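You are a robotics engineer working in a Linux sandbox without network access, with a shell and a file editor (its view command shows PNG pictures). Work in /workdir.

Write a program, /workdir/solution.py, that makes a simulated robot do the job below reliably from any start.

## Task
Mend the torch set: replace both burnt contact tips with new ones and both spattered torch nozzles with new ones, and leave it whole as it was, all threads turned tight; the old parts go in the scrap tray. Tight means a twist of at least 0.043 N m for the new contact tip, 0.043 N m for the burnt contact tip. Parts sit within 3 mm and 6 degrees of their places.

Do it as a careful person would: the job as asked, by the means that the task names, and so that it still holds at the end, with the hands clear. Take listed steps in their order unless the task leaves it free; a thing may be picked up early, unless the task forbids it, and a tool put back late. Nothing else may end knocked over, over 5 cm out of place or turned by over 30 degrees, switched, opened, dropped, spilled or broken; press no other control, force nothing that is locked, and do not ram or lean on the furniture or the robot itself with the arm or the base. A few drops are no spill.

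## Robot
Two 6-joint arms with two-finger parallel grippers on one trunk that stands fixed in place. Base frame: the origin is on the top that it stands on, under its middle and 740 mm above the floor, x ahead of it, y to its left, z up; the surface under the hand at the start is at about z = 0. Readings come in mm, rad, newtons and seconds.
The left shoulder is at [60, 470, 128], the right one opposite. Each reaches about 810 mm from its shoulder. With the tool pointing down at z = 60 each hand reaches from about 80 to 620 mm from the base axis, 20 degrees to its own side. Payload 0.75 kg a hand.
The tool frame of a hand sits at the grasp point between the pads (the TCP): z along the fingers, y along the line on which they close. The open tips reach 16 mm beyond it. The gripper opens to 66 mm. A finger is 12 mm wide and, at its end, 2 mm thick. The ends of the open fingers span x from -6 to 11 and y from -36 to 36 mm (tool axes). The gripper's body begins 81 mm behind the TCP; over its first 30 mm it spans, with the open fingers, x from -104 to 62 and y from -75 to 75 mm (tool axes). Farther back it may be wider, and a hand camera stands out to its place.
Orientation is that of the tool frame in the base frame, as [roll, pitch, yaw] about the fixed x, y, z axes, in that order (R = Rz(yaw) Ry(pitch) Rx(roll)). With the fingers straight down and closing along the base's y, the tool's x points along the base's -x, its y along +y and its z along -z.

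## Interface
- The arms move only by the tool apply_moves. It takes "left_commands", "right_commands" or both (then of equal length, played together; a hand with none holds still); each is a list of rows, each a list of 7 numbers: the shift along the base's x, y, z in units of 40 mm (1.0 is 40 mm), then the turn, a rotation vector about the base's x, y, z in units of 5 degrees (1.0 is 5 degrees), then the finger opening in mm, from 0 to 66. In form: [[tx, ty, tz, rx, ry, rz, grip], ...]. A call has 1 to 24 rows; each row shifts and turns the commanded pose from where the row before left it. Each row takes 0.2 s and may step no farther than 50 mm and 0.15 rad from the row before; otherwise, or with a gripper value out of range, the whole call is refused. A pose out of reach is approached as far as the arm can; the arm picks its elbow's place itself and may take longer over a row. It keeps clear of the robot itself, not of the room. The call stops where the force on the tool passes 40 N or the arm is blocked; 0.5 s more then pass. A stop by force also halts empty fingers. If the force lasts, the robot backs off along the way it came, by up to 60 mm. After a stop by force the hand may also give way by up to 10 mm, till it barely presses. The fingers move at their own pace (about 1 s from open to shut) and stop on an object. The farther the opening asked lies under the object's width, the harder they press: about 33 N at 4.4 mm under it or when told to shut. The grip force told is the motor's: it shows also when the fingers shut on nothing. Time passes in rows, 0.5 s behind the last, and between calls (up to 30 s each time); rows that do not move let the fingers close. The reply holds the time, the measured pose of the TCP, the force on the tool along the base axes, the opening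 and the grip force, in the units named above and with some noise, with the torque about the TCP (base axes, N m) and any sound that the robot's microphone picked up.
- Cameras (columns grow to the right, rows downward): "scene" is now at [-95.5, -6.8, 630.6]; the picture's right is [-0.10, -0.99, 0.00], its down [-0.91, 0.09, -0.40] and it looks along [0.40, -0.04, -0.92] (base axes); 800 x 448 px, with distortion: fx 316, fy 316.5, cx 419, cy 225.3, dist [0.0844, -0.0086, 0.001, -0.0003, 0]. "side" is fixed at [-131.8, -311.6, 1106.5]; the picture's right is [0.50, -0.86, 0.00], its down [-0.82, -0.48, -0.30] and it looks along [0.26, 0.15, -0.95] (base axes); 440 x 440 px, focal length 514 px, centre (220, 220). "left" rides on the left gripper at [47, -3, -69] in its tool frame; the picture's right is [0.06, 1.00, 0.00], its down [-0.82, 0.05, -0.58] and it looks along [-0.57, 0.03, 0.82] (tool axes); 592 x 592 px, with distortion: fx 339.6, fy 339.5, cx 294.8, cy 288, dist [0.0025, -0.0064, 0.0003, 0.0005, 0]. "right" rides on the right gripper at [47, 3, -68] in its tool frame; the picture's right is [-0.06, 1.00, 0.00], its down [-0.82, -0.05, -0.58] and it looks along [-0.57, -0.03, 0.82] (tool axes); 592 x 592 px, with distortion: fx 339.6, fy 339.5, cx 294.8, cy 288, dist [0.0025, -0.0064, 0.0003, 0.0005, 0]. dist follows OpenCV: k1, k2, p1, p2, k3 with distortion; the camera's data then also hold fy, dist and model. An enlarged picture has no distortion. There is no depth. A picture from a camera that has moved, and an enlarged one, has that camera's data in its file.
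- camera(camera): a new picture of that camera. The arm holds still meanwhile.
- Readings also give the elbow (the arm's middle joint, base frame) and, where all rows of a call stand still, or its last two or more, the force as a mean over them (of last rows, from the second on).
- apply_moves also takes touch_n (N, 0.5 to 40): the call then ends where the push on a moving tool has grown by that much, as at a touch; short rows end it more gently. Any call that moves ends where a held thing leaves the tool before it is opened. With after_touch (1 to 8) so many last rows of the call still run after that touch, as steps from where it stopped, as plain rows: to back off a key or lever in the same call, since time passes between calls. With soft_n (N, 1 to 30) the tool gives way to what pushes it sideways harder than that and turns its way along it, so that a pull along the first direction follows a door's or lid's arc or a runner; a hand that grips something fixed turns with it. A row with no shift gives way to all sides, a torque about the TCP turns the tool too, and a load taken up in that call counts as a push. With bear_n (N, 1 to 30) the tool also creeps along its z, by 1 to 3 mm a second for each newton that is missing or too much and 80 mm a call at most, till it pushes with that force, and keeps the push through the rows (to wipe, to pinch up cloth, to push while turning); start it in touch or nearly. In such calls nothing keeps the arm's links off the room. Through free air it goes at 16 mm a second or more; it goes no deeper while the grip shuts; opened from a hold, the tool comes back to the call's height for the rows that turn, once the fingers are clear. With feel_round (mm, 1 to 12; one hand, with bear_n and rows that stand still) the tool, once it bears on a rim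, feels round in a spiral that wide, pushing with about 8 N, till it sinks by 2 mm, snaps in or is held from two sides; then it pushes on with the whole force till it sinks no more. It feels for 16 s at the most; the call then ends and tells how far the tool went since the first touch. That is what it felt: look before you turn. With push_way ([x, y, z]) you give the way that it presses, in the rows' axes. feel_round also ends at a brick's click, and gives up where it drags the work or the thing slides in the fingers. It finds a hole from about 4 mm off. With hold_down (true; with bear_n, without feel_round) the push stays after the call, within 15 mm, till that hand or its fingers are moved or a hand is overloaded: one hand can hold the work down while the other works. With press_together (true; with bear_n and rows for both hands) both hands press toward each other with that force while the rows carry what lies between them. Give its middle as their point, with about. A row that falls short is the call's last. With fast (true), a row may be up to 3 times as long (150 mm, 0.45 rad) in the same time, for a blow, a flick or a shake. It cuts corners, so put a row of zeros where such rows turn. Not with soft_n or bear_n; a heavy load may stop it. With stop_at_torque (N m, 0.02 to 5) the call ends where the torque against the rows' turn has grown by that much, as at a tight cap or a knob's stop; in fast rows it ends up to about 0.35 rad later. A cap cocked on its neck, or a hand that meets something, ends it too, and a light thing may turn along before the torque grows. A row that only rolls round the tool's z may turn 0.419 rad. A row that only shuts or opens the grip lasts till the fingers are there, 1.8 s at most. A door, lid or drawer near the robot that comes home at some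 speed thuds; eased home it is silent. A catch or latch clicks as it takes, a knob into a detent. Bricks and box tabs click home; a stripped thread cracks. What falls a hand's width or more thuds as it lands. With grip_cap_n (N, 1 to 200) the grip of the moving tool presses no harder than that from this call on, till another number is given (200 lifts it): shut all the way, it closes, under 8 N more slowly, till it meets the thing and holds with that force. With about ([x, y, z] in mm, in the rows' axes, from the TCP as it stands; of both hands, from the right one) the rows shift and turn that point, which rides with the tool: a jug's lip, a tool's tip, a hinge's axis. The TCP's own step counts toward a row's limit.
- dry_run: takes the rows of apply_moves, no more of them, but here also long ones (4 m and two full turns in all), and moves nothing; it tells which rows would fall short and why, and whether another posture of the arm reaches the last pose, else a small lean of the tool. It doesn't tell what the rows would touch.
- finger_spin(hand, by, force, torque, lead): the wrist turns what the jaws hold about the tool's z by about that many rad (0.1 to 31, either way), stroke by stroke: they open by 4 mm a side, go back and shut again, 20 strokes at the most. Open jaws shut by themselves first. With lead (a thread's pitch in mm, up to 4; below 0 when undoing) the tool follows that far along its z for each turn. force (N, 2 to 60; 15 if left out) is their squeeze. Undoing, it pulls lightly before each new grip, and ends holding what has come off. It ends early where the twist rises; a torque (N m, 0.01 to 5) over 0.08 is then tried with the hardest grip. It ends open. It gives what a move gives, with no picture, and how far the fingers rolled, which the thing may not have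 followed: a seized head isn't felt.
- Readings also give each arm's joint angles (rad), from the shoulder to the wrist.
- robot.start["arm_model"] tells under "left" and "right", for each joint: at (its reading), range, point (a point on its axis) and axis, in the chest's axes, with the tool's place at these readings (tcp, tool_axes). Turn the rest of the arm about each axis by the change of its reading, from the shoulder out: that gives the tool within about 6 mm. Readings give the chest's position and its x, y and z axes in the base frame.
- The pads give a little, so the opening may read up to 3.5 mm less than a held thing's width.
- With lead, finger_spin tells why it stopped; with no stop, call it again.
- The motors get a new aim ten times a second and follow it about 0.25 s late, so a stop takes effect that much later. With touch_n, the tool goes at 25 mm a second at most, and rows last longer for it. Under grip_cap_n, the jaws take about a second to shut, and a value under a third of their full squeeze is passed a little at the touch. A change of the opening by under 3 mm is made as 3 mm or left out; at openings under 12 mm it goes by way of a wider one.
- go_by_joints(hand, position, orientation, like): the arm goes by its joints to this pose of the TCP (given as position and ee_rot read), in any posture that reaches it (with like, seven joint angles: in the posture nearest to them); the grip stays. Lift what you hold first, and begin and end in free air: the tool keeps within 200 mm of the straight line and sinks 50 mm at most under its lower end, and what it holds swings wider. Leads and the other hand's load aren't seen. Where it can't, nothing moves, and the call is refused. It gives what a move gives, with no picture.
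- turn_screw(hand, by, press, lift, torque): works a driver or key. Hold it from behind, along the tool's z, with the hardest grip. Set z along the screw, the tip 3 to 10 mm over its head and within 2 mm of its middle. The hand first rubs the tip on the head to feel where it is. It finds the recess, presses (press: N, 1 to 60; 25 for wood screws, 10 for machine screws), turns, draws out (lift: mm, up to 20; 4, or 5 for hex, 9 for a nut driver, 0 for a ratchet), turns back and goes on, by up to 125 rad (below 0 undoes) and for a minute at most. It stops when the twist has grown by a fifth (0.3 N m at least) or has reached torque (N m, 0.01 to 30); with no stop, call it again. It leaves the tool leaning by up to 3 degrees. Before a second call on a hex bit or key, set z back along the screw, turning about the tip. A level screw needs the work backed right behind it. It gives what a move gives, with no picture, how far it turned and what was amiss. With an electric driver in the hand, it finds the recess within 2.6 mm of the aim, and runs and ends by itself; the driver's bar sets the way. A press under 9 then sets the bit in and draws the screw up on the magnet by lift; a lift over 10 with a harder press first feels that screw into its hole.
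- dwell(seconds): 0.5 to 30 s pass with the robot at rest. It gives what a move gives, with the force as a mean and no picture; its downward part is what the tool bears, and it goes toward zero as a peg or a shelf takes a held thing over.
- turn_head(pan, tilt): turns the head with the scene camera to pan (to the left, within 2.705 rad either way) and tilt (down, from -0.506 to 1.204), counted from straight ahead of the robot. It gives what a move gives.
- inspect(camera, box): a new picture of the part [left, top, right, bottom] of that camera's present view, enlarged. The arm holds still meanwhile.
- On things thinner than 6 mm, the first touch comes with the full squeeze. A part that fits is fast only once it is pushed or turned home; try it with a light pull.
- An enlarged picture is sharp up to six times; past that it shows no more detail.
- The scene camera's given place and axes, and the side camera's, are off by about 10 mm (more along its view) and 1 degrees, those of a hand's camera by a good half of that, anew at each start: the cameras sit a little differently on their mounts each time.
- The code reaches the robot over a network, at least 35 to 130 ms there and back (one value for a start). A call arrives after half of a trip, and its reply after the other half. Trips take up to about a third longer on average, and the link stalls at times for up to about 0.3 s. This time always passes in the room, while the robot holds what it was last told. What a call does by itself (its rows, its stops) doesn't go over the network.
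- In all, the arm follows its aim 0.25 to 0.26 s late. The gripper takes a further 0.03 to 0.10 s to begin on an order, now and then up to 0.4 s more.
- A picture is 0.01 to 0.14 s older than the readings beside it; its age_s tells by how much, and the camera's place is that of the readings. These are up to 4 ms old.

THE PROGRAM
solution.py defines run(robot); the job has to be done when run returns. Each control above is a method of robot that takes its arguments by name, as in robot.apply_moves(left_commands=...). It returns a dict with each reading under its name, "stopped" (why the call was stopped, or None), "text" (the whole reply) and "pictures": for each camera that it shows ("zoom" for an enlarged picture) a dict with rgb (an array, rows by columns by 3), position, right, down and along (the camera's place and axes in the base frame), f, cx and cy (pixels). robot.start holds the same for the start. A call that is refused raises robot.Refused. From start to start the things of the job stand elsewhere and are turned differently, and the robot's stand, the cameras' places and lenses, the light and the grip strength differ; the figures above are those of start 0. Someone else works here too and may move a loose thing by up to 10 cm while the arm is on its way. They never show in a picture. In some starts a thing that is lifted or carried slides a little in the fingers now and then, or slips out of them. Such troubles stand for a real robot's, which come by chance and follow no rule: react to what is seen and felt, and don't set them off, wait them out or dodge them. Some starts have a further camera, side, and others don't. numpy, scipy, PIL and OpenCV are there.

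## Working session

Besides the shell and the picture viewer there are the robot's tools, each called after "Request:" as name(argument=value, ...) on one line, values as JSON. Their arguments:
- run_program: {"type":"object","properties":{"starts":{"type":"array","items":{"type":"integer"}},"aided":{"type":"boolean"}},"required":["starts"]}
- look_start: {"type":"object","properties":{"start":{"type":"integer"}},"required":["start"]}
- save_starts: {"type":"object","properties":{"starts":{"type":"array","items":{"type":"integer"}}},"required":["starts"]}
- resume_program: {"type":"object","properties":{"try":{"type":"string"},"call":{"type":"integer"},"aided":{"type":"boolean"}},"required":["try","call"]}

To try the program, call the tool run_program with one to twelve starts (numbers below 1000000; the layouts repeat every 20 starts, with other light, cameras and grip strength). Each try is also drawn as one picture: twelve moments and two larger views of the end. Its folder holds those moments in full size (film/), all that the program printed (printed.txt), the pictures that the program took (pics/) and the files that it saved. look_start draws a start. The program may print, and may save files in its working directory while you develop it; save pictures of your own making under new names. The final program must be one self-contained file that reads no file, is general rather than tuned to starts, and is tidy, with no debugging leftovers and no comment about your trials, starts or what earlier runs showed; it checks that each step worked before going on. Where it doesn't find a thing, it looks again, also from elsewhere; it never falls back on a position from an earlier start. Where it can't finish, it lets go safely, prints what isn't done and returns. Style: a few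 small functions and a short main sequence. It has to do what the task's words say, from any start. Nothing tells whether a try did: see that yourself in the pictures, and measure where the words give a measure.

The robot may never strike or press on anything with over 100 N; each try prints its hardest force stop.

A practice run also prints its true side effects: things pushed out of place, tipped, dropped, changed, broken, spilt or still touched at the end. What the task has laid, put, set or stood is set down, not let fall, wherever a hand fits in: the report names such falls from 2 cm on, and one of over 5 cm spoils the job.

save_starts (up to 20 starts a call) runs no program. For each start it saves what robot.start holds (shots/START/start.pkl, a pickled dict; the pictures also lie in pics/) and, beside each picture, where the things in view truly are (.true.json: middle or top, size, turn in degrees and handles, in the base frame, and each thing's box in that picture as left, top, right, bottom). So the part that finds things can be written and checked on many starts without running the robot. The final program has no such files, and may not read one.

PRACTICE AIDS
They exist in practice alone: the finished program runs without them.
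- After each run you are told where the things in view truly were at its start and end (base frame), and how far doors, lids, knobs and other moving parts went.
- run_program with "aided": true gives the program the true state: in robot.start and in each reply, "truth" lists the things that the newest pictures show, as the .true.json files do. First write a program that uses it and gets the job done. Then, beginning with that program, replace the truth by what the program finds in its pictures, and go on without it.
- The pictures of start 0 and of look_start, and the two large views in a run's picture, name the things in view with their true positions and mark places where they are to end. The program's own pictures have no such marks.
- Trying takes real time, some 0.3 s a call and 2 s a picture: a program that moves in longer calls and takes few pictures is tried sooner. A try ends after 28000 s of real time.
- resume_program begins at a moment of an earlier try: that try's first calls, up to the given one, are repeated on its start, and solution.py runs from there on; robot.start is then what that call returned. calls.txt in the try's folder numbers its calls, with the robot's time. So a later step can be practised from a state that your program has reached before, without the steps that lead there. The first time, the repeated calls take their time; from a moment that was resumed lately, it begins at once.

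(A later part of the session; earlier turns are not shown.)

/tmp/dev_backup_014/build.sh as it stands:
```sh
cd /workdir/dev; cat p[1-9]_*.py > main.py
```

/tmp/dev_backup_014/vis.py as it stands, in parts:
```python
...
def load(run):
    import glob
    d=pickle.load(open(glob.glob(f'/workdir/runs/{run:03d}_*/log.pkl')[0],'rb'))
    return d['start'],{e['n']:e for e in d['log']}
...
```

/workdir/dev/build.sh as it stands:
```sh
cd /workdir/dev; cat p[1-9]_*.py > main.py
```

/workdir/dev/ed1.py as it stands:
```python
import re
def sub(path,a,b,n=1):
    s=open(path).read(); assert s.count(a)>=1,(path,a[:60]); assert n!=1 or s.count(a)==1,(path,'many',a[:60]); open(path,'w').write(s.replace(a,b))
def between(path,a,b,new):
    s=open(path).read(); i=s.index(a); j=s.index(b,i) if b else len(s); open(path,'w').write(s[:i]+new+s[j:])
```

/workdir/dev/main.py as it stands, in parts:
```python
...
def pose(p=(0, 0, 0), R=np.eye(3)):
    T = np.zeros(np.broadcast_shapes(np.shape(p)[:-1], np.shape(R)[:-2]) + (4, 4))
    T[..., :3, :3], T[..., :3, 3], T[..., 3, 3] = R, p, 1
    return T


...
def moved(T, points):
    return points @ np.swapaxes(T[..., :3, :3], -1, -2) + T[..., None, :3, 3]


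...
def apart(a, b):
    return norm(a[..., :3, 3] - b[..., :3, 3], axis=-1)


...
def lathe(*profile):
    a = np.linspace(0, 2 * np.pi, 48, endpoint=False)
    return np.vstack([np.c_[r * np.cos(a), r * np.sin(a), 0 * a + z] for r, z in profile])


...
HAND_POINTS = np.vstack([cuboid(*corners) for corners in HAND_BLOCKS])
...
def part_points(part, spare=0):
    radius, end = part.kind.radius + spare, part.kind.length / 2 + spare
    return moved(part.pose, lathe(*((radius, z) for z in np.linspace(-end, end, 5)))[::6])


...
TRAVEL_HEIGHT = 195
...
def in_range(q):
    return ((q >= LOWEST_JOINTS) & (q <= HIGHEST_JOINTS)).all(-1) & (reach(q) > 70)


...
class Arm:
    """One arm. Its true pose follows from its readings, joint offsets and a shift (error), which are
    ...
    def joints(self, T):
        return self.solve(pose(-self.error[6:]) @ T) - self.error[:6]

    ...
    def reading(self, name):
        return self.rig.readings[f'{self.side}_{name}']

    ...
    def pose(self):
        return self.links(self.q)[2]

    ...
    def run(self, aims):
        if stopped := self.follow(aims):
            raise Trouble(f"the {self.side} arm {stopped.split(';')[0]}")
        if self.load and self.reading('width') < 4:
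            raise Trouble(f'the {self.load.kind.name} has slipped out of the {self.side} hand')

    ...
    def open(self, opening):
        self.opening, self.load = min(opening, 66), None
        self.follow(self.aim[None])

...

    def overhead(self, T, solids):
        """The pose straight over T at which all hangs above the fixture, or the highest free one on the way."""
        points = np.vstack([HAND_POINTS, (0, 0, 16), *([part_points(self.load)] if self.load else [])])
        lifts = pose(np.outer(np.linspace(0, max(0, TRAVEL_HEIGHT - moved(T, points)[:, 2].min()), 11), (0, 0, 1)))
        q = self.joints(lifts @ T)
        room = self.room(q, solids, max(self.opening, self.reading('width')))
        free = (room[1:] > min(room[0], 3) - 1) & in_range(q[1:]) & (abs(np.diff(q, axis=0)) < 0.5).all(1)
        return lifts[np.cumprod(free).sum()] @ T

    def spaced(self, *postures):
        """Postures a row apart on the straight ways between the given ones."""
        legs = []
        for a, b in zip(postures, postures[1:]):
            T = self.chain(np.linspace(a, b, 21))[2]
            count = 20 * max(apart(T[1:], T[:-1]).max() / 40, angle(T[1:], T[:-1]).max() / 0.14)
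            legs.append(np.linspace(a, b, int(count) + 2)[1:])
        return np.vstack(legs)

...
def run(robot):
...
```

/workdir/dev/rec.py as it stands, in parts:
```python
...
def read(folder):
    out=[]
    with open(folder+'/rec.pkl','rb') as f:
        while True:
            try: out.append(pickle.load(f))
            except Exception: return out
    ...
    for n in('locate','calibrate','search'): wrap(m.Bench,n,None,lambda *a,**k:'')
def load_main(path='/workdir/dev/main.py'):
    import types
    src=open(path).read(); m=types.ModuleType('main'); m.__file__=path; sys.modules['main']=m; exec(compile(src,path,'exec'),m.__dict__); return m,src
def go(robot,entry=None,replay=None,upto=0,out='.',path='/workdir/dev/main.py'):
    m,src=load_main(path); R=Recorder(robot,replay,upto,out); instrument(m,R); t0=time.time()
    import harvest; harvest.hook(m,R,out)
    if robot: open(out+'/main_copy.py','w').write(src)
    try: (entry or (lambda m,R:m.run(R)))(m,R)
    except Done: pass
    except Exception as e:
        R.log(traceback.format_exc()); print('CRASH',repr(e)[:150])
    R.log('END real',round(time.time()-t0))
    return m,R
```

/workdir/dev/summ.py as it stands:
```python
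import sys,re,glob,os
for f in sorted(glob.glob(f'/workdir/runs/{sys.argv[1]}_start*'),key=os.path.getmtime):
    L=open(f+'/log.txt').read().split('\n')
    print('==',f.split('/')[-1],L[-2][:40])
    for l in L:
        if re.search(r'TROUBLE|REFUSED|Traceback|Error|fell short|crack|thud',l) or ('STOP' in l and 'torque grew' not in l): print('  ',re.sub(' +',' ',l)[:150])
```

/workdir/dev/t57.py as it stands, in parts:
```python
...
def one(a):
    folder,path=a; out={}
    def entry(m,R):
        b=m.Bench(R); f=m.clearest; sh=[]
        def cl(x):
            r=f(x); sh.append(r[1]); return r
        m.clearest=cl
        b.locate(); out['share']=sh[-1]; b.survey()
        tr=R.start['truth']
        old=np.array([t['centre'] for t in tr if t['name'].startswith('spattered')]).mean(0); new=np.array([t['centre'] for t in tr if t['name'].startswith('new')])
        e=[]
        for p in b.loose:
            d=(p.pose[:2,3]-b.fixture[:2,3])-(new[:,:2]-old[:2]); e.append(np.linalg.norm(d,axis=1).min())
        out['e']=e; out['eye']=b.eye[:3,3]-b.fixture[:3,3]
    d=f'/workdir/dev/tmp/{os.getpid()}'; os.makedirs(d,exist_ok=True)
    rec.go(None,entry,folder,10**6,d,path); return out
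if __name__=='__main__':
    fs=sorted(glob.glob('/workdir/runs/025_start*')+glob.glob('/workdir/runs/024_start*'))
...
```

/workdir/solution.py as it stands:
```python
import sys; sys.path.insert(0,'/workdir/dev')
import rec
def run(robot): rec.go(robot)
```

```bash
cd /workdir/dev; python3 summ.py 028 | grep -v "^==" | head -20; for s in 028_start136 028_start156; do n=$(grep TROUBLE /workdir/runs/$s/log.txt | head -1 | cut -d' ' -f1); awk -v n=$n '$1>=n-48 && $1<=n+12' /workdir/runs/$s/log.txt | grep -v "learn" | cut -c1-175 | awk '{ if ($3=="fit" && $1<'$n'-40) next; print }' | tail -62; break; done
```

```text
   575 t898 STOP stopped in row 2 (left hand): it sank and bears again, or is held from two sides; the commanded pose is now the measured one
   552 t845 STOP stopped in row 2 (right hand): it sank and bears again, or is held from two sides; the commanded pose is now the measured one
   635 t984 STOP stopped in row 2 (right hand): it sank and bears again, or is held from two sides; the commanded pose is now the measured one
   483 t768 TROUBLE pick the nozzle is no longer where it was
   431 t678 STOP stopped in row 9 (right hand): the held thing left the tool; the commanded pose is now the measured one
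   431 t678 TEXT heard: thud
   432 t678 TROUBLE glide the right arm stopped in row 9 (right hand): the held thing left the tool
   462 t712 STOP stopped in row 10 (right hand): the held thing left the tool; the commanded pose is now the measured one
   462 t712 TEXT heard: thud
   463 t713 TROUBLE glide the right arm stopped in row 10 (right hand): the held thing left the tool
   658 t1030 TROUBLE watch the nozzle cannot be seen in the fingers
   564 t866 TROUBLE watch the nozzle cannot be seen in the fingers
   419 t664 STOP stopped in row 9 (right hand): the held thing left the tool; the commanded pose is now the measured one
   419 t664 TEXT heard: thud
   420 t665 TROUBLE glide the right arm stopped in row 9 (right hand): the held thing left the tool
   589 t919 STOP stopped in row 12 (right hand): the held thing left the tool; the commanded pose is now the measured one
   589 t919 TEXT heard: thud
   590 t920 TROUBLE travel the right arm stopped in row 12 (right hand): the held thing left the tool
516 t805    roll 0.2 q6 -2.43 p [139.2  22.6 166. ] Tz 0.12 F [-0.2, -0.5, -0.4] w 8.9
519 t810    glide l [139.1  22.6 211.1] miss [1.  0.9 1.1] 0.2 dq [ 1. -0. -3.  3.  7.  1.] F [0.3, 3.4, -2.1]
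519 t810   > travel left [260. 470. 335.] z [-0.  0. -1.] q [-0.  -0.4  1.6  0.   2.  -0. ]
522 t816    glide l [260. 470. 335.] miss [-0.4 -0.3 -0.1] 0.2 dq [-3.  0. -0.  2.  2.  1.] F [0.8, 0.2, -0.2]
523 t816   check left contact tip new 148.2
523 t816  > renew right nozzle
523 t816   > survey 
524 t816    fit 0.82 [ 0.5  0.2 -0.  -0.   0.  -4.6] at [ 17.2 257.9  -0. ]
524 t816    fit 0.98 [-0.2  1.6 -0.   0.  -0.  -0.1] at [  91.6 -315.    -0. ]
526 t816    fit 0.66 [-1.1 -3.3 -0.6 -3.5  1.   0. ] at [  2.3 -90.4   9.2]
526 t816    fit 0.98 [ 1.3 -4.6  0.8  2.9  0.9 -0. ] at [  2.2 -90.7   7.9]
527 t816    fit 0.74 [-1.7 -2.8  0.7 -0.4  0.8 -0. ] at [ 108.6 -128.9   20.7]
527 t816    fit 0.98 [ 1.8 -2.9 -0.1  2.1  0.9  0. ] at [ 108.1 -129.3   20.6]
527 t816   survey tray [ 17.2 257.9  -0. ] holder [  91.6 -315.    -0. ] leaflet [ 298.  -181.2    0. ] n[  1.3 -89.9  13.3][-1.  -0.2 -0.1] n[ 107.3 -128.7   22.9][-0.9 -0.4 
528 t816   fit 0.80 [-0.4  0.   0.3  0.  -0.   0. ] at [ 138.7 -127.6   -0.3]
528 t816   > search 
539 t816   plan room -14.7 left [  1.3 -89.9  13.3] toolz [ 0.  0. -1.] w 25.0 o 47 skew 30 cost 1.6
539 t816   plan room 1.0 left [ 107.3 -128.7   22.9] toolz [ 0.3 -0.3 -0.9] w 25.0 o 35 skew 15 cost 3.3
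540 t816   plan room 3.5 right [  1.3 -89.9  13.3] toolz [ 0.5  0.2 -0.8] w 25.0 o 40 skew 15 cost 0.9
540 t816   plan room 4.1 right [ 107.3 -128.7   22.9] toolz [ 0.5  0.2 -0.8] w 25.0 o 35 skew 0 cost 0.3
540 t816   > pick 
541 t827    > travel right [  78.4 -139.8   66.1] z [ 0.5  0.2 -0.8] q [ 1.8  0.   2.2 -0.7  0.9 -1.3]
545 t837     glide r [  78.4 -139.8   66.1] miss [-1.4 -0.4  1.4] 0.3 dq [ 5. -5.  0.  1.  3. -2.] F [0.5, -1.4, -0.6]
546 t837    fit 1.00 [ 0.7 -2.2 -0.5 -0.  -0.2 -0. ] at [ 108.1 -129.2   20.8]
546 t837    fit 0.72 [-0.6 -1.9  1.2 -4.6  0.4  0. ] at [ 108.8 -128.9   21.1]
546 t837    > grab 
548 t839     glide r [  88.1 -136.8   48.7] miss [-0.8  0.6  0.7] 0.5 dq [ 2. -3.  1. -2. -3. -5.] F [0.4, -1.5, -1.2]
549 t841     glide r [  88.1 -136.8   48.7] miss [ 0.4  0.5 -0.3] 0.1 dq [-1.  2. -1. -2. -1.  1.] F [0.0, -1.0, -0.5]
550 t843     glide r [ 101.5 -131.7   25.8] miss [-0.2  0.1  0.4] 0.3 dq [ 2. -1.  1. -5.  0.  8.] F [-0.1, -0.8, -0.5]
551 t844     shut w 23.5 f 32.8 p [ 101.3 -131.5   26.3]
552 t846     glide r [ 101.5 -131.7   55.8] miss [ 0.1  0.5 -1.2] 0.2 dq [-1.  5. -1. -1. -3.  5.] F [-0.3, 0.9, -1.7]
552 t846   > put_on 
552 t846    > travel right [ 135.3 -132.   228.9] z [ 0.6  0.7 -0.5] q [ 1.7 -0.5  2.4 -1.1  0.8  1.5]
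553 t849     glide r [ 101.6 -131.2  213.6] miss [ 1.  -0.9  1. ] 0.3 dq [-2. -7.  4. -1. -3. -1.] F [0.0, -0.5, -1.9]
556 t856     glide r [ 135.3 -132.   228.9] miss [-0.7  0.5  0. ] 0.3 dq [ 1.  0. -0.  1. -3.  3.] F [-0.7, 0.8, -0.6]
556 t856    > travel left [187.3  -3.3 261.3] z [-0.3 -0.9 -0.3] q [-1.   0.1  1.8 -1.4  0.9 -1.4]
559 t863     glide l [187.3  -3.3 261.3] miss [ 1.4 -0.9 -1.2] 0.2 dq [ 1.  5. -4.  2. -0.  1.] F [2.8, -2.2, -0.1]
560 t863    fit 0.75 [ 0.7 -1.   0.  -0.2  0.1 -0.3] at [189.5  -4.7 260.8]
560 t863    > line_up 
561 t865     glide r [ 135.3 -132.   218.9] miss [-0.8  0.8 -1.1] 0.3 dq [-0.  2.  2. -3. -7.  5.] F [-0.1, 0.9, -0.2]
562 t866     glide r [ 135.3 -132.   218.9] miss [ 0.5 -0.5  0.3] 0.3 dq [ 1. -1.  1. -3.  3.  7.] F [1.0, 0.2, -0.8]
563 t866     fit 0.80 [ 0.2  0.5 -0.2 -0.   0.  -0. ] at [ 138.6 -127.4   -0.1]
564 t866     fit 0.29 [ 0.6  0.5 -2.9  0.3 13.9 -0. ] at [ 138.4 -128.5  209.4]
564 t866     fit 0.36 [-0.6  3.6 -4.8 -3.3 13.4 -0. ] at [ 137.3 -131.6  207.5]
564 t866     TROUBLE watch the nozzle cannot be seen in the fingers
564 t866  > renew right nozzle
564 t866   > free_hands 
565 t868    > lay_aside 
565 t868     > travel right [ 240.  -293.1   52.8] z [-0.  -0.5 -0.9] q [ 1.   0.1  2.1 -0.3  1.3 -0.5]
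566 t870      glide r [ 135.6 -132.5  231.9] miss [-0.1 -0.4 -1.1] 0.1 dq [-0.  0.  2.  1. -1.  1.] F [0.5, -0.9, -1.3]
569 t878      glide r [ 240.  -293.1   52.8] miss [-1.2  0.   0.9] 0.3 dq [ 5. -1. -0. -0.  6.  5.] F [0.9, 0.6, -0.6]
570 t879     glide r [ 239.  -293.1   48.5] miss [-0.6  0.   0.2] 0.2 dq [ 1. -2.  2.  1. -1.  4.] F [-0.2, -0.8, -1.1]
571 t881     glide r [ 239.2 -293.1   43.3] miss [-0.2  0.1  0.5] 0.3 dq [-2.  0. -3.  4.  4. -1.] F [0.2, 0.7, -1.1]
572 t882     glide r [ 239.3 -293.1   38.1] miss [0.  1.1 0.2] 0.4 dq [-0. -2. -1.  3. -3.  1.] F [0.3, -0.1, -0.6]
573 t884     glide r [ 239.5 -293.1   32.9] miss [0.3 1.3 4.8] 0.3 dq [  3. -12.  -6.   0.  12.  -1.] F [-2.7, -0.7, 12.4]
574 t886     glide r [ 239.7 -293.1   27.7] miss [0.8 1.5 9.4] 0.6 dq [  2. -24. -10.   0.  25.  -3.] F [-4.7, 0.7, 21.7]
576 t890     glide r [ 240.2 -269.2   76.4] miss [1.4 0.5 0.6] 0.5 dq [-1. -3. -0. -4. -5.  1.] F [0.5, 0.1, -1.1]
576 t890    > travel left [260. 470. 335.] z [-0.  0. -1.] q [-0.  -0.4  1.6  0.   2.  -0. ]
```

```bash
cd /workdir/dev; cp main.py main_028.py; cat > e1.py <<'E'
from ed1 import sub, between
between('p3_arms.py','    def overhead(self, T, solids):','    def spaced(self','''    def overhead(self, T, solids):
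        """The pose over T at which all hangs above the fixture, or the highest free one on the way.
        With a load, the way slants if it gets higher so."""
        points = np.vstack([HAND_POINTS, (0, 0, 16), *([part_points(self.load)] if self.load else [])])
        heights = np.linspace(0, max(0, TRAVEL_HEIGHT - moved(T, points)[:, 2].min()), 11)
        ways = np.vstack([(0, 0, 1), *(lathe((slant, 1))[::6] for slant in (0.3, 0.8) if self.load)])
        poses = pose(ways[:, None] * heights[:, None]) @ T
        q = self.joints(poses)
        room = self.room(q, solids, max(self.opening, self.reading('width')), self.load)
        free = (room[:, 1:] > min(room[0, 0], 3) - 1) & in_range(q[:, 1:]) & (abs(np.diff(q, axis=1)) < 0.5).all(-1)
        steps = np.cumprod(free, 1).sum(1)
        return poses[steps.argmax(), steps.max()]

''')
E
python3 e1.py; sh build.sh; awk 'length>120{print FILENAME": "FNR": "length}' main.py
cat > t60.py <<'E'
"""what the new overhead would do, at the moments of recorded tries"""
import rec,sys,numpy as np,glob,os,io,contextlib,time
from multiprocessing import Pool
def one(folder):
    out=[]
    def entry(m,R):
        import types,re,textwrap
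        src=open('/workdir/dev/main.py').read(); src=src[src.index('    def overhead'):src.index('    def spaced')]
        ns=dict(m.__dict__); exec(textwrap.dedent(src),ns); old=m.Arm.overhead
        def overhead(a,T,s):
            r=old(a,T,s)
            if a.load:
                t=time.time(); n=ns['overhead'](a,T,s)
                if m.apart(n,r)>1: out.append(f'{folder[-8:]} {R.n} {a.side} {a.load.kind.name} at {T[:3,3]} old {r[:3,3]-T[:3,3]} new {n[:3,3]-T[:3,3]} {time.time()-t:.1f}s')
            return r
        m.Arm.overhead=overhead; m.run(R)
    d=f'/workdir/dev/tmp/{os.getpid()}'; os.makedirs(d,exist_ok=True)
    with contextlib.redirect_stdout(io.StringIO()): rec.go(None,entry,folder,10**6,d,folder+'/main_copy.py')
    return out
if __name__=='__main__':
    with Pool(2) as p:
        for o in p.imap(one,['/workdir/runs/'+f for f in sys.argv[1:]]): print('\n'.join(o),flush=True)
E
time python3 t60.py 028_start136 028_start139 028_start137 028_start134
```

```text
start136 552 right nozzle at [ 101.6 -131.2   54.6] old [  0.    0.  159.1] new [  0.  127.3 159.1] 0.3s

start137 552 left nozzle at [171.2 -76.1  59.9] old [  0.    0.  109.9] new [ 33.3  33.3 157. ] 0.3s

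real	2m19.953s
user	4m20.742s
sys	0m3.879s
```

```bash
cd /workdir/dev; cat > e1.py <<'E'
from ed1 import sub, between
sub('p3_arms.py','''        return poses[steps.argmax(), steps.max()]
''','''        way = 0 if steps[0] == steps.max() else np.lexsort([room.clip(0, 20).sum(1), steps])[-1]
        return poses[way, steps[way]]
''')
E
python3 e1.py; sh build.sh; time python3 t60.py 028_start136 028_start137
```

```text
start136 552 right nozzle at [ 101.6 -131.2   54.6] old [  0.    0.  159.1] new [-127.3    0.   159.1] 0.3s
start137 552 left nozzle at [171.2 -76.1  59.9] old [  0.    0.  109.9] new [ 88.8  88.8 157. ] 0.3s
real	1m22.996s
user	2m19.029s
sys	0m2.139s
```

Request:
run_program(starts=[176,196,157,177,159,145,154,158,152,144], aided=true)

```text
start 176: the program ran to its end; ended at 1118 s after 694 calls; force stops 0; side effects: none; picture: runs/029_start176/film.png
truly, at the start (base frame, mm): new contact tip middle [216.0, -358.0, 5.0], turned -51.0 degrees; new torch nozzle middle [9.0, -96.0, 13.0], turned 101.0 degrees; new contact tip middle [48.0, -82.0, 5.0], turned 136.0 degrees; new torch nozzle middle [115.0, -136.0, 22.0], turned 114.0 degrees; burnt contact tip middle [147.0, 15.0, 149.0], turned -90.0 degrees; burnt contact tip middle [147.0, -135.0, 149.0], turned -90.0 degrees; spattered torch nozzle middle [147.0, 15.0, 135.0], turned -90.0 degrees; spattered torch nozzle middle [147.0, -135.0, 135.0], turned -90.0 degrees; scrap tray top [25.0, 247.0, 4.0], turned -85.0 degrees; torch neck leaflet middle [394.0, -161.0, 133.0], turned -75.0 degrees; tripod work light middle [99.0, 856.0, -40.0], turned 90.0 degrees
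truly, at the end (base frame, mm): new contact tip middle [147.0, -135.0, 149.0], turned 180.0 degrees; new torch nozzle middle [147.0, 15.0, 135.0], turned -35.0 degrees; new contact tip middle [147.0, 15.0, 149.0], turned -84.0 degrees; new torch nozzle middle [147.0, -135.0, 135.0], turned -115.0 degrees; burnt contact tip middle [31.0, 204.0, 20.0], turned 9.0 degrees; burnt contact tip middle [77.0, 210.0, 20.0], turned -22.0 degrees; spattered torch nozzle middle [-15.0, 202.0, 34.0], turned -119.0 degrees; spattered torch nozzle middle [71.0, 256.0, 34.0], turned -30.0 degrees; scrap tray top [25.0, 247.0, 4.0], turned -85.0 degrees; tripod work light middle [99.0, 856.0, -40.0], turned 90.0 degrees; torch neck leaflet middle [394.0, -161.0, 133.0], turned -75.0 degrees

start 196: the program ran to its end; ended at 1048 s after 644 calls; force stops 0; side effects: none; picture: runs/029_start196/film.png
truly, at the start (base frame, mm): new contact tip middle [216.0, -358.0, 5.0], turned -51.0 degrees; new torch nozzle middle [9.0, -96.0, 13.0], turned 101.0 degrees; new contact tip middle [48.0, -82.0, 5.0], turned 136.0 degrees; new torch nozzle middle [115.0, -136.0, 22.0], turned 113.0 degrees; burnt contact tip middle [147.0, 15.0, 149.0], turned -90.0 degrees; burnt contact tip middle [147.0, -135.0, 149.0], turned -90.0 degrees; spattered torch nozzle middle [147.0, 15.0, 135.0], turned -90.0 degrees; spattered torch nozzle middle [147.0, -135.0, 135.0], turned -90.0 degrees; scrap tray top [25.0, 247.0, 4.0], turned -85.0 degrees; torch neck leaflet middle [394.0, -162.0, 133.0], turned -75.0 degrees; tripod work light middle [99.0, 856.0, -40.0], turned 90.0 degrees
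truly, at the end (base frame, mm): new contact tip middle [147.0, -135.0, 149.0], turned -175.0 degrees; new torch nozzle middle [147.0, -135.0, 135.0], turned -152.0 degrees; new contact tip middle [147.0, 15.0, 149.0], turned -100.0 degrees; new torch nozzle middle [147.0, 15.0, 135.0], turned -45.0 degrees; burnt contact tip middle [32.0, 201.0, 20.0], turned 13.0 degrees; burnt contact tip middle [27.0, 253.0, 20.0], turned 70.0 degrees; spattered torch nozzle middle [-14.0, 202.0, 34.0], turned -118.0 degrees; spattered torch nozzle middle [72.0, 255.0, 34.0], turned -30.0 degrees; scrap tray top [25.0, 247.0, 4.0], turned -85.0 degrees; tripod work light middle [99.0, 856.0, -40.0], turned 90.0 degrees; torch neck leaflet middle [394.0, -162.0, 133.0], turned -75.0 degrees

start 157: the program ran to its end; ended at 994 s after 616 calls; force stops 0; side effects: none; picture: runs/029_start157/film.png
truly, at the start (base frame, mm): new contact tip middle [66.0, -136.0, 5.0], turned 166.0 degrees; new torch nozzle middle [161.0, -86.0, 23.0], turned -73.0 degrees; new contact tip middle [36.0, -212.0, 5.0], turned 82.0 degrees; new torch nozzle middle [87.0, -70.0, 17.0], turned -123.0 degrees; burnt contact tip middle [147.0, 15.0, 149.0], turned -90.0 degrees; burnt contact tip middle [147.0, -135.0, 149.0], turned -90.0 degrees; spattered torch nozzle middle [147.0, 15.0, 135.0], turned -90.0 degrees; spattered torch nozzle middle [147.0, -135.0, 135.0], turned -90.0 degrees; scrap tray top [139.0, 227.0, 4.0], turned -128.0 degrees; tripod work light middle [99.0, 856.0, -40.0], turned 90.0 degrees; torch neck leaflet middle [418.0, 37.0, 133.0], turned -99.0 degrees; scrap tray middle [139.0, 227.0, 15.0], turned -128.0 degrees
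truly, at the end (base frame, mm): new contact tip middle [147.0, -135.0, 149.0], turned -14.0 degrees; new torch nozzle middle [147.0, 15.0, 135.0], turned -92.0 degrees; new contact tip middle [147.0, 15.0, 149.0], turned -118.0 degrees; new torch nozzle middle [147.0, -135.0, 135.0], turned -42.0 degrees; burnt contact tip middle [173.0, 266.0, 20.0], turned 39.0 degrees; burnt contact tip middle [210.0, 239.0, 20.0], turned 4.0 degrees; spattered torch nozzle middle [153.0, 169.0, 34.0], turned 31.0 degrees; spattered torch nozzle middle [145.0, 231.0, 34.0], turned -120.0 degrees; scrap tray top [139.0, 227.0, 4.0], turned -128.0 degrees; tripod work light middle [99.0, 856.0, -40.0], turned 90.0 degrees; scrap tray middle [139.0, 227.0, 15.0], turned -128.0 degrees

start 177: the program ran to its end; ended at 1009 s after 636 calls; force stops 0; side effects: none; picture: runs/029_start177/film.png
truly, at the start (base frame, mm): new contact tip middle [66.0, -136.0, 5.0], turned 166.0 degrees; new torch nozzle middle [161.0, -86.0, 23.0], turned -73.0 degrees; new contact tip middle [36.0, -212.0, 5.0], turned 82.0 degrees; new torch nozzle middle [87.0, -70.0, 17.0], turned -123.0 degrees; burnt contact tip middle [147.0, 15.0, 149.0], turned -90.0 degrees; burnt contact tip middle [147.0, -135.0, 149.0], turned -90.0 degrees; spattered torch nozzle middle [147.0, 15.0, 135.0], turned -90.0 degrees; spattered torch nozzle middle [147.0, -135.0, 135.0], turned -90.0 degrees; scrap tray top [139.0, 227.0, 4.0], turned -128.0 degrees; tripod work light middle [99.0, 856.0, -40.0], turned 90.0 degrees; scrap tray middle [139.0, 227.0, 15.0], turned -128.0 degrees
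truly, at the end (base frame, mm): new contact tip middle [147.0, -135.0, 149.0], turned -30.0 degrees; new torch nozzle middle [147.0, 15.0, 135.0], turned -87.0 degrees; new contact tip middle [147.0, 15.0, 149.0], turned -38.0 degrees; new torch nozzle middle [147.0, -135.0, 135.0], turned -42.0 degrees; burnt contact tip middle [119.0, 197.0, 20.0], turned 38.0 degrees; burnt contact tip middle [212.0, 239.0, 20.0], turned 6.0 degrees; spattered torch nozzle middle [155.0, 170.0, 34.0], turned 32.0 degrees; spattered torch nozzle middle [148.0, 231.0, 34.0], turned -119.0 degrees; scrap tray top [139.0, 227.0, 4.0], turned -128.0 degrees; tripod work light middle [99.0, 856.0, -40.0], turned 90.0 degrees; scrap tray middle [139.0, 227.0, 15.0], turned -128.0 degrees
renew: the contact tip is no longer where it was

start 159: the program ran to its end; ended at 1154 s after 755 calls; force stops 0; side effects: none; picture: runs/029_start159/film.png
truly, at the start (base frame, mm): new contact tip middle [206.0, -350.0, 5.0], turned 17.0 degrees; new torch nozzle middle [142.0, -58.0, 23.0], turned -50.0 degrees; new contact tip middle [165.0, -197.0, 5.0], turned -91.0 degrees; new torch nozzle middle [122.0, -170.0, 23.0], turned -2.0 degrees; burnt contact tip middle [147.0, 15.0, 149.0], turned -90.0 degrees; burnt contact tip middle [147.0, -135.0, 149.0], turned -90.0 degrees; spattered torch nozzle middle [147.0, 15.0, 135.0], turned -90.0 degrees; spattered torch nozzle middle [147.0, -135.0, 135.0], turned -90.0 degrees; scrap tray top [106.0, 256.0, 4.0], turned -79.0 degrees; scrap tray middle [106.0, 256.0, 15.0], turned -79.0 degrees; tripod work light middle [99.0, 856.0, -40.0], turned 90.0 degrees
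truly, at the end (base frame, mm): new contact tip middle [147.0, -135.0, 149.0], turned 160.0 degrees; new torch nozzle middle [147.0, -135.0, 135.0], turned -57.0 degrees; new contact tip middle [147.0, 15.0, 149.0], turned -77.0 degrees; new torch nozzle middle [147.0, 15.0, 135.0], turned -147.0 degrees; burnt contact tip middle [80.0, 204.0, 20.0], turned 160.0 degrees; burnt contact tip middle [66.0, 246.0, 20.0], turned 99.0 degrees; spattered torch nozzle middle [125.0, 213.0, 34.0], turned 33.0 degrees; spattered torch nozzle middle [157.0, 266.0, 34.0], turned 121.0 degrees; scrap tray top [106.0, 256.0, 4.0], turned -79.0 degrees; scrap tray middle [106.0, 256.0, 15.0], turned -79.0 degrees; tripod work light middle [99.0, 856.0, -40.0], turned 90.0 degrees
renew: the right arm stopped in row 6 (right hand): the held thing left the tool
renew: the right hand does not get to the contact tip
renew: the right hand shut to 0.0 mm instead of 32

start 145: the program ran to its end; ended at 999 s after 610 calls; force stops 0; side effects: none; picture: runs/029_start145/film.png
truly, at the start (base frame, mm): new contact tip middle [21.0, -193.0, 5.0], turned 165.0 degrees; new torch nozzle middle [188.0, -84.0, 22.0], turned -75.0 degrees; new contact tip middle [257.0, -277.0, 5.0], turned 17.0 degrees; new torch nozzle middle [59.0, -113.0, 13.0], turned 109.0 degrees; burnt contact tip middle [147.0, 15.0, 149.0], turned -90.0 degrees; burnt contact tip middle [147.0, -135.0, 149.0], turned -90.0 degrees; spattered torch nozzle middle [147.0, 15.0, 135.0], turned -90.0 degrees; spattered torch nozzle middle [147.0, -135.0, 135.0], turned -90.0 degrees; scrap tray top [146.0, 272.0, 4.0], turned -72.0 degrees; scrap tray middle [146.0, 272.0, 15.0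], turned -72.0 degrees; tripod work light middle [99.0, 856.0, -40.0], turned 90.0 degrees
truly, at the end (base frame, mm): new contact tip middle [147.0, 15.0, 149.0], turned -60.0 degrees; new torch nozzle middle [147.0, 15.0, 135.0], turned -56.0 degrees; new contact tip middle [147.0, -135.0, 149.0], turned -42.0 degrees; new torch nozzle middle [147.0, -135.0, 135.0], turned -59.0 degrees; burnt contact tip middle [106.0, 260.0, 20.0], turned 162.0 degrees; burnt contact tip middle [123.0, 216.0, 20.0], turned 98.0 degrees; spattered torch nozzle middle [165.0, 230.0, 34.0], turned -88.0 degrees; spattered torch nozzle middle [193.0, 288.0, 34.0], turned 121.0 degrees; scrap tray top [146.0, 272.0, 4.0], turned -72.0 degrees; scrap tray middle [146.0, 272.0, 15.0], turned -72.0 degrees; tripod work light middle [99.0, 856.0, -40.0], turned 90.0 degrees

start 154: the program ran to its end; ended at 1103 s after 717 calls; force stops 0; side effects: none; picture: runs/029_start154/film.png
truly, at the start (base frame, mm): new contact tip middle [79.0, 23.0, 5.0], turned -30.0 degrees; new torch nozzle middle [183.0, -78.0, 23.0], turned -31.0 degrees; new contact tip middle [18.0, -235.0, 5.0], turned -176.0 degrees; new torch nozzle middle [83.0, -317.0, 27.0], turned 129.0 degrees; burnt contact tip middle [147.0, 15.0, 149.0], turned -90.0 degrees; burnt contact tip middle [147.0, -135.0, 149.0], turned -90.0 degrees; spattered torch nozzle middle [147.0, 15.0, 135.0], turned -90.0 degrees; spattered torch nozzle middle [147.0, -135.0, 135.0], turned -90.0 degrees; scrap tray top [144.0, 269.0, 4.0], turned -70.0 degrees; scrap tray middle [144.0, 269.0, 15.0], turned -70.0 degrees; tripod work light middle [99.0, 856.0, -40.0], turned 90.0 degrees
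truly, at the end (base frame, mm): new contact tip middle [147.0, 15.0, 149.0], turned 124.0 degrees; new torch nozzle middle [147.0, 15.0, 135.0], turned -19.0 degrees; new contact tip middle [147.0, -135.0, 149.0], turned -40.0 degrees; new torch nozzle middle [147.0, -135.0, 135.0], turned -28.0 degrees; burnt contact tip middle [151.0, 271.0, 20.0], turned 168.0 degrees; burnt contact tip middle [170.0, 227.0, 20.0], turned -18.0 degrees; spattered torch nozzle middle [121.0, 210.0, 34.0], turned 32.0 degrees; spattered torch nozzle middle [193.0, 284.0, 34.0], turned 121.0 degrees; scrap tray top [144.0, 269.0, 4.0], turned -70.0 degrees; scrap tray middle [144.0, 269.0, 15.0], turned -70.0 degrees; tripod work light middle [99.0, 856.0, -40.0], turned 90.0 degrees

start 158: the program ran to its end; ended at 987 s after 623 calls; force stops 0; side effects: none; picture: runs/029_start158/film.png
truly, at the start (base frame, mm): new contact tip middle [58.0, -144.0, 5.0], turned -147.0 degrees; new torch nozzle middle [219.0, -172.0, 12.0], turned -154.0 degrees; new contact tip middle [244.0, -226.0, 5.0], turned 163.0 degrees; new torch nozzle middle [178.0, -9.0, 23.0], turned 179.0 degrees; burnt contact tip middle [197.0, 65.0, 149.0], turned -90.0 degrees; burnt contact tip middle [197.0, -85.0, 149.0], turned -90.0 degrees; spattered torch nozzle middle [197.0, 65.0, 135.0], turned -90.0 degrees; spattered torch nozzle middle [197.0, -85.0, 135.0], turned -90.0 degrees; scrap tray top [118.0, 243.0, 4.0], turned -59.0 degrees; torch neck leaflet middle [448.0, -78.0, 133.0], turned -101.0 degrees; scrap tray middle [118.0, 243.0, 15.0], turned -59.0 degrees
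truly, at the end (base frame, mm): new contact tip middle [197.0, 65.0, 149.0], turned -119.0 degrees; new torch nozzle middle [197.0, -85.0, 135.0], turned -137.0 degrees; new contact tip middle [197.0, -85.0, 149.0], turned 180.0 degrees; new torch nozzle middle [197.0, 65.0, 135.0], turned 54.0 degrees; burnt contact tip middle [162.0, 268.0, 20.0], turned -22.0 degrees; burnt contact tip middle [187.0, 230.0, 20.0], turned -29.0 degrees; spattered torch nozzle middle [110.0, 184.0, 34.0], turned -121.0 degrees; spattered torch nozzle middle [123.0, 243.0, 34.0], turned -29.0 degrees; scrap tray top [118.0, 243.0, 4.0], turned -59.0 degrees; scrap tray middle [118.0, 243.0, 15.0], turned -59.0 degrees; tripod work light middle [149.0, 906.0, -40.0], turned 90.0 degrees

start 152: the program ran to its end; ended at 980 s after 620 calls; force stops 0; side effects: none; picture: runs/029_start152/film.png
truly, at the start (base frame, mm): new contact tip middle [100.0, -97.0, 5.0], turned -87.0 degrees; new torch nozzle middle [39.0, -224.0, 13.0], turned 15.0 degrees; new contact tip middle [247.0, -170.0, 5.0], turned -21.0 degrees; new torch nozzle middle [190.0, -192.0, 20.0], turned 124.0 degrees; burnt contact tip middle [197.0, 65.0, 149.0], turned -90.0 degrees; burnt contact tip middle [197.0, -85.0, 149.0], turned -90.0 degrees; spattered torch nozzle middle [197.0, 65.0, 135.0], turned -90.0 degrees; spattered torch nozzle middle [197.0, -85.0, 135.0], turned -90.0 degrees; scrap tray top [134.0, 229.0, 4.0], turned -64.0 degrees; torch neck leaflet middle [423.0, -50.0, 133.0], turned -84.0 degrees; scrap tray middle [134.0, 229.0, 15.0], turned -64.0 degrees
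truly, at the end (base frame, mm): new contact tip middle [197.0, -85.0, 149.0], turned -109.0 degrees; new torch nozzle middle [198.0, -85.0, 135.0], turned -160.0 degrees; new contact tip middle [197.0, 65.0, 149.0], turned -118.0 degrees; new torch nozzle middle [197.0, 65.0, 135.0], turned -132.0 degrees; burnt contact tip middle [81.0, 250.0, 20.0], turned 16.0 degrees; burnt contact tip middle [100.0, 210.0, 20.0], turned -18.0 degrees; spattered torch nozzle middle [119.0, 171.0, 34.0], turned -120.0 degrees; spattered torch nozzle middle [181.0, 250.0, 34.0], turned -149.0 degrees; scrap tray top [134.0, 228.0, 4.0], turned -64.0 degrees; scrap tray middle [134.0, 228.0, 15.0], turned -64.0 degrees; tripod work light middle [149.0, 906.0, -40.0], turned 90.0 degrees

start 144: the program ran to its end; ended at 1080 s after 647 calls; force stops 0; side effects: none; picture: runs/029_start144/film.png
truly, at the start (base frame, mm): new contact tip middle [231.0, -53.0, 5.0], turned 154.0 degrees; new torch nozzle middle [150.0, -246.0, 12.0], turned -85.0 degrees; new contact tip middle [35.0, -163.0, 5.0], turned 57.0 degrees; new torch nozzle middle [126.0, -220.0, 12.0], turned -57.0 degrees; burnt contact tip middle [147.0, 15.0, 149.0], turned -90.0 degrees; burnt contact tip middle [147.0, -135.0, 149.0], turned -90.0 degrees; spattered torch nozzle middle [147.0, 15.0, 135.0], turned -90.0 degrees; spattered torch nozzle middle [147.0, -135.0, 135.0], turned -90.0 degrees; scrap tray top [100.0, 203.0, 4.0], turned -63.0 degrees; torch neck leaflet middle [378.0, -167.0, 133.0], turned -95.0 degrees; tripod work light middle [99.0, 856.0, -40.0], turned 90.0 degrees
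truly, at the end (base frame, mm): new contact tip middle [147.0, 15.0, 149.0], turned 143.0 degrees; new torch nozzle middle [147.0, -135.0, 135.0], turned 138.0 degrees; new contact tip middle [147.0, -135.0, 149.0], turned 164.0 degrees; new torch nozzle middle [147.0, 15.0, 135.0], turned -5.0 degrees; burnt contact tip middle [40.0, 219.0, 20.0], turned 9.0 degrees; burnt contact tip middle [80.0, 137.0, 20.0], turned 71.0 degrees; spattered torch nozzle middle [165.0, 182.0, 34.0], turned -88.0 degrees; spattered torch nozzle middle [99.0, 200.0, 34.0], turned -149.0 degrees; scrap tray top [100.0, 202.0, 4.0], turned -63.0 degrees; torch neck leaflet middle [378.0, -167.0, 133.0], turned -95.0 degrees; tripod work light middle [99.0, 856.0, -40.0], turned 90.0 degrees; scrap tray middle [100.0, 202.0, 15.0], turned -63.0 degrees
renew: the contact tip is no longer where it was
```

```bash
cd /workdir/dev; s=029_start159; n=$(grep TROUBLE /workdir/runs/$s/log.txt | head -1 | cut -d' ' -f1); awk -v n=$n '$1>=n-6 && $1<=n+150' /workdir/runs/$s/log.txt | grep -v "learn\| fit \|> travel\|> search" | grep -v "glide . \[ *260" | cut -c1-200 | head -70
```

```text
295 t458     glide r [ 195.6 -345.1   28.8] miss [0.1 0.7 0.4] 0.2 dq [-1.  1. -3.  4.  3. -5.] F [0.1, 0.0, 0.8]
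296 t460     glide r [ 196.  -345.    14.4] miss [0.1 0.4 2. ] 0.2 dq [-2. -6. -4.  4. 10. -5.] F [-6.1, -3.7, 16.3]
297 t461     shut w 8.5 f 32.8 p [ 197.2 -344.6   16.6]
298 t463     glide r [ 196.  -345.    44.4] miss [0.4 0.2 0.1] 0.3 dq [-3. -1.  0.  2. -2. -7.] F [1.2, 1.1, -0.2]
298 t463   > put_on 
299 t466     STOP stopped in row 6 (right hand): the held thing left the tool; the commanded pose is now the measured one
300 t467     TROUBLE glide the right arm stopped in row 6 (right hand): the held thing left the tool
300 t467  > renew right contact tip
300 t467   > free_hands 
303 t472    glide r [ 195.5 -345.8  214.3] miss [-0.7  0.5 -0.7] 0.1 dq [ 6. -1.  3. -2. -3.  6.] F [-0.5, 0.9, -1.4]
306 t476   > survey 
312 t476   survey tray [ 88.5 259.4  -0. ] holder [  80.4 -317.5   -0. ] leaflet [260.6  41.4   0. ] n[ 102.5 -167.7   22.7][-0. -1.  0.] n[121.7 -55.1  23.5][-0.7 -0.7 -0. ] c[ 174.1 -352.7    4.6][ 
313 t476   check right contact tip new False
313 t476   > survey 
319 t476   survey tray [ 88.6 259.4  -0. ] holder [  80.5 -317.5   -0. ] leaflet [260.6  41.4   0. ] n[ 102.5 -167.7   22.7][-0. -1.  0.] n[121.9 -55.1  23. ][-0.7 -0.7 -0. ] c[ 174.2 -352.7    4.6][ 
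320 t476   plan none
320 t476   plan none
321 t476   plan room 3.7 right [ 174.2 -352.7    4.6] toolz [-0. -0. -1.] w 10 o 20 skew 0 cost 0.1
321 t476   plan room -3.4 right [ 145.9 -194.2    4.9] toolz [ 0.   0.2 -1. ] w 10 o 24 skew 15 cost 1.0
321 t476   > pick 
325 t488     glide r [ 181.6 -350.7   61.3] miss [-0.2  1.  -0.7] 0.1 dq [ 4.  3.  0.  1. -4.  5.] F [1.1, -0.3, -0.9]
326 t488    > grab 
328 t492     glide r [ 181.6 -350.1   28.9] miss [0.3 0.3 0.3] 0.2 dq [-2. -2.  0.  2. -2. -3.] F [0.0, -0.2, -1.6]
329 t494     glide r [ 181.9 -350.1   14.5] miss [-0.2 -0.3  1.9] 0.4 dq [  1. -12.   1.  -2.   5.   6.] F [-7.1, -4.4, 17.8]
330 t494     shut w 8.8 f 33.2 p [ 182.5 -350.9   16.4]
331 t496     glide r [ 181.9 -350.1   44.5] miss [0.3 0.3 0.1] 0.3 dq [-1. -2.  1.  2. -4. -2.] F [-0.3, -0.4, -0.8]
331 t496   > put_on 
332 t500     glide r [ 182.2 -349.7  212.4] miss [-0.5  0.  -0.8] 0.1 dq [ 1. -2.  4.  1. -3.  3.] F [-0.2, -0.6, -1.3]
335 t507     glide r [ 115.1 -132.1  190.3] miss [-0.6  1.   0.7] 0.3 dq [ 1.  1. -4. -2.  1.  2.] F [-0.4, 0.9, -0.6]
338 t515     glide l [191.5 -18.6 246.1] miss [ 0.5 -0.9  0.1] 0.1 dq [-0.  3. -5.  2.  0. -2.] F [-0.9, -1.0, -0.8]
339 t515    > line_up 
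340 t517     glide r [ 115.1 -132.1  180.3] miss [ 0.1 -0.2 -0.9] 0.1 dq [-0.  2.  1.  1.  1.  3.] F [-0.2, 0.4, -0.4]
341 t518     glide r [ 115.1 -132.1  180.3] miss [ 0.1 -0.2 -0.8] 0.1 dq [-0.  2.  1.  1. -0.  2.] F [-0.1, -1.4, -1.2]
343 t518     watch [  0.1  -0.2 172.7] lean [ 1.1 -0.2]
344 t520    glide r [ 115.  -132.1  166.6] miss [-0.2  1.3  0.2] 0.1 dq [-1.  2. -4. -2.  0. -2.] F [-0.6, 1.7, -1.1]
345 t522    glide r [ 115.  -132.1  166.6] miss [ 0.3 -0.3  0.9] 0.3 dq [-1. -4.  0.  1. -0.  2.] F [0.8, 0.0, -0.5]
346 t523    glide r [ 115.  -132.1  166.6] miss [ 0.3 -0.2  0.9] 0.2 dq [-1. -2. -1.  1.  1. -1.] F [0.4, -1.0, -0.9]
347 t525    glide r [ 115.  -132.1  166.6] miss [-0.   0.4 -0.5] 0.1 dq [-0.  1. -1. -0. -2.  2.] F [-0.6, -0.6, 0.1]
348 t526    glide r [ 115.  -132.1  166.6] miss [-0.  -0.   0.1] 0.2 dq [ 1. -2.  2. -1. -3.  2.] F [0.7, -1.0, -0.5]
349 t528    glide r [ 115.  -132.1  166.6] miss [-0.   0.2  0.2] 0.1 dq [ 0. -2. -0.  0. -2. -1.] F [-0.1, -0.9, 0.0]
350 t529    glide r [ 115.  -132.1  166.6] miss [-0.1  0.2 -0.3] 0.1 dq [-0.  2. -1.  1.  1.  0.] F [0.7, -0.3, -0.6]
351 t531    glide r [ 115.  -132.1  157.1] miss [-0.2  0.2  2.5] 0.4 dq [-0. -5. -3. -1.  3. -2.] F [-0.6, 0.5, 2.7]
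353 t534    glide r [  69.8 -132.1  158.8] miss [-0.6  0.8  0.6] 0.2 dq [-0.  1. -6.  1.  2. -2.] F [-1.0, 0.3, -0.5]
357 t545     glide r [  69.2 -131.3  260.8] miss [ 0.1 -0.2  0.6] 0.5 dq [-1. -2. -3.  3.  0.  4.] F [-0.2, 0.4, 0.2]
360 t552   > tighten 
364 t559     glide r [ 127. -132.  225.] miss [-0.4  0.1 -0.3] 0.2 dq [ 2.  0.  1. -2. -0.  4.] F [0.7, 1.0, 1.0]
367 t562    glide r [ 127. -132.  190.] miss [ 0.5 -0.3 -0.7] 0.4 dq [ 0.  3. -1. -3.  2.  6.] F [-0.5, 0.1, -0.2]
368 t565    roll -3.7 q6 -2.74 p [ 127.2 -131.5  189.6] Tz 0.0 F [-0.5, 0.2, -1.0] w 19.5
369 t566    glide r [ 127. -132.  166.] miss [-0.  -0.6  0. ] 0.2 dq [-1. -2.  2.  1. -1. -5.] F [-0.6, -1.5, -1.5]
370 t568    shut w 8.8 f 23.1 p [ 127.3 -132.3  166.3]
371 t571    roll 5.3 q6 2.55 p [ 127.8 -132.5  165.5] Tz -0.03 F [1.2, -0.7, 0.5] w 8.8
373 t576    roll -5.3 q6 -2.74 p [ 126.7 -132.6  165.9] Tz -0.03 F [0.1, 0.0, -1.5] w 19.8
374 t577    glide r [ 127. -132.  166.] miss [-0.6  0.8  0.6] 0.3 dq [ 1. -1. -1.  2. -2.  0.] F [0.2, -0.3, -0.7]
375 t578    glide r [ 127. -132.  166.] miss [-0.5 -0.7 -0.7] 0.2 dq [ 2. -0.  3. -2.  0.  0.] F [0.4, -1.4, -1.7]
376 t580    glide r [ 127. -132.  166.] miss [-0.3 -0.4 -0.2] 0.2 dq [ 2. -1.  2. -2.  0.  6.] F [-0.2, 1.1, 0.1]
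377 t581    shut w 8.8 f 23.5 p [ 126.8 -132.5  165.8]
378 t585    roll 5.3 q6 2.54 p [ 127.9 -132.6  165. ] Tz 0.0 F [1.1, -0.2, -3.5] w 8.8
380 t589    roll -5.3 q6 -2.74 p [ 126.1 -132.4  165.7] Tz 0.0 F [0.9, 1.0, 0.1] w 19.8
381 t591    glide r [ 127. -132.  166.] miss [0.4 0.6 0.5] 0.2 dq [-1.  0. -2.  0. -1.  2.] F [0.7, 0.8, 0.9]
382 t592    shut w 8.8 f 22.3 p [ 127.4 -131.4  166.5]
383 t596    roll 5.3 q6 2.55 p [ 127.4 -131.5  165.5] Tz 0.03 F [2.1, 2.7, -0.5] w 8.8
385 t600    roll -5.3 q6 -2.74 p [ 126.7 -131.3  165.7] Tz 0.0 F [0.7, 0.9, 0.8] w 19.8
386 t602    glide r [ 127. -132.  166.] miss [-0.7 -1.3 -0.8] 0.1 dq [ 1. -3.  6.  0. -1.  1.] F [-0.6, 0.8, -0.5]
387 t603    glide r [ 127. -132.  166.] miss [ 0.5 -1.3 -0.7] 0.0 dq [-2. -3.  6. -1. -3. -2.] F [-0.1, 0.0, 0.1]
388 t605    glide r [ 127. -132.  166.] miss [ 0.3 -1.   0.8] 0.1 dq [-2. -4.  2.  1.  1. -3.] F [0.6, -0.7, -0.8]
389 t606    glide r [ 127. -132.  166.] miss [-0.2  0.9  0.1] 0.1 dq [ 1.  2. -3.  1.  0. -0.] F [1.0, -1.4, -1.3]
390 t607    shut w 8.5 f 22.7 p [ 127.8 -131.3  166.1]
391 t610    STOP stopped in row 11 (right hand): the torque grew by the amount asked; the commanded pose is now the measured one
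392 t611    roll 5.3 q6 0.72 p [ 126.9 -131.9  165.6] Tz -0.01 F [0.4, 0.2, -0.8] w 9.0
393 t612    roll 0.2 q6 0.91 p [ 126.8 -131.9  165.6] Tz 0.09 F [0.5, -1.0, -0.5] w 8.8
```

```bash
cd /workdir; sh dev/build.sh; wc -l dev/main.py; cp solution.py dev/wrapper_solution.py; cp dev/main.py solution.py; python3 -c "import ast,sys; ast.parse(open('solution.py').read())"; grep -n "open(\|/workdir\|truth\|pickle\|import " solution.py | head -30
```

```text
1421 dev/main.py
9:from collections import namedtuple
10:from itertools import islice, product
12:import cv2
13:import numpy as np
14:from numpy.linalg import inv, norm
15:from scipy.ndimage import gaussian_filter1d
16:from scipy.optimize import least_squares
17:from scipy.spatial.transform import Rotation
663:    def open(self, opening):
860:        arm.open(66)
1100:    arm.open(grasp.opening)
1119:    arm.open(max(grasp.opening, 36))
1145:    arm.open(max(arm.reading('width') + 10, 20))
1276:    arm.open(66)
1279:    arm.open(opening)
1292:    arm.open(20)
1346:    left.open(66)
```

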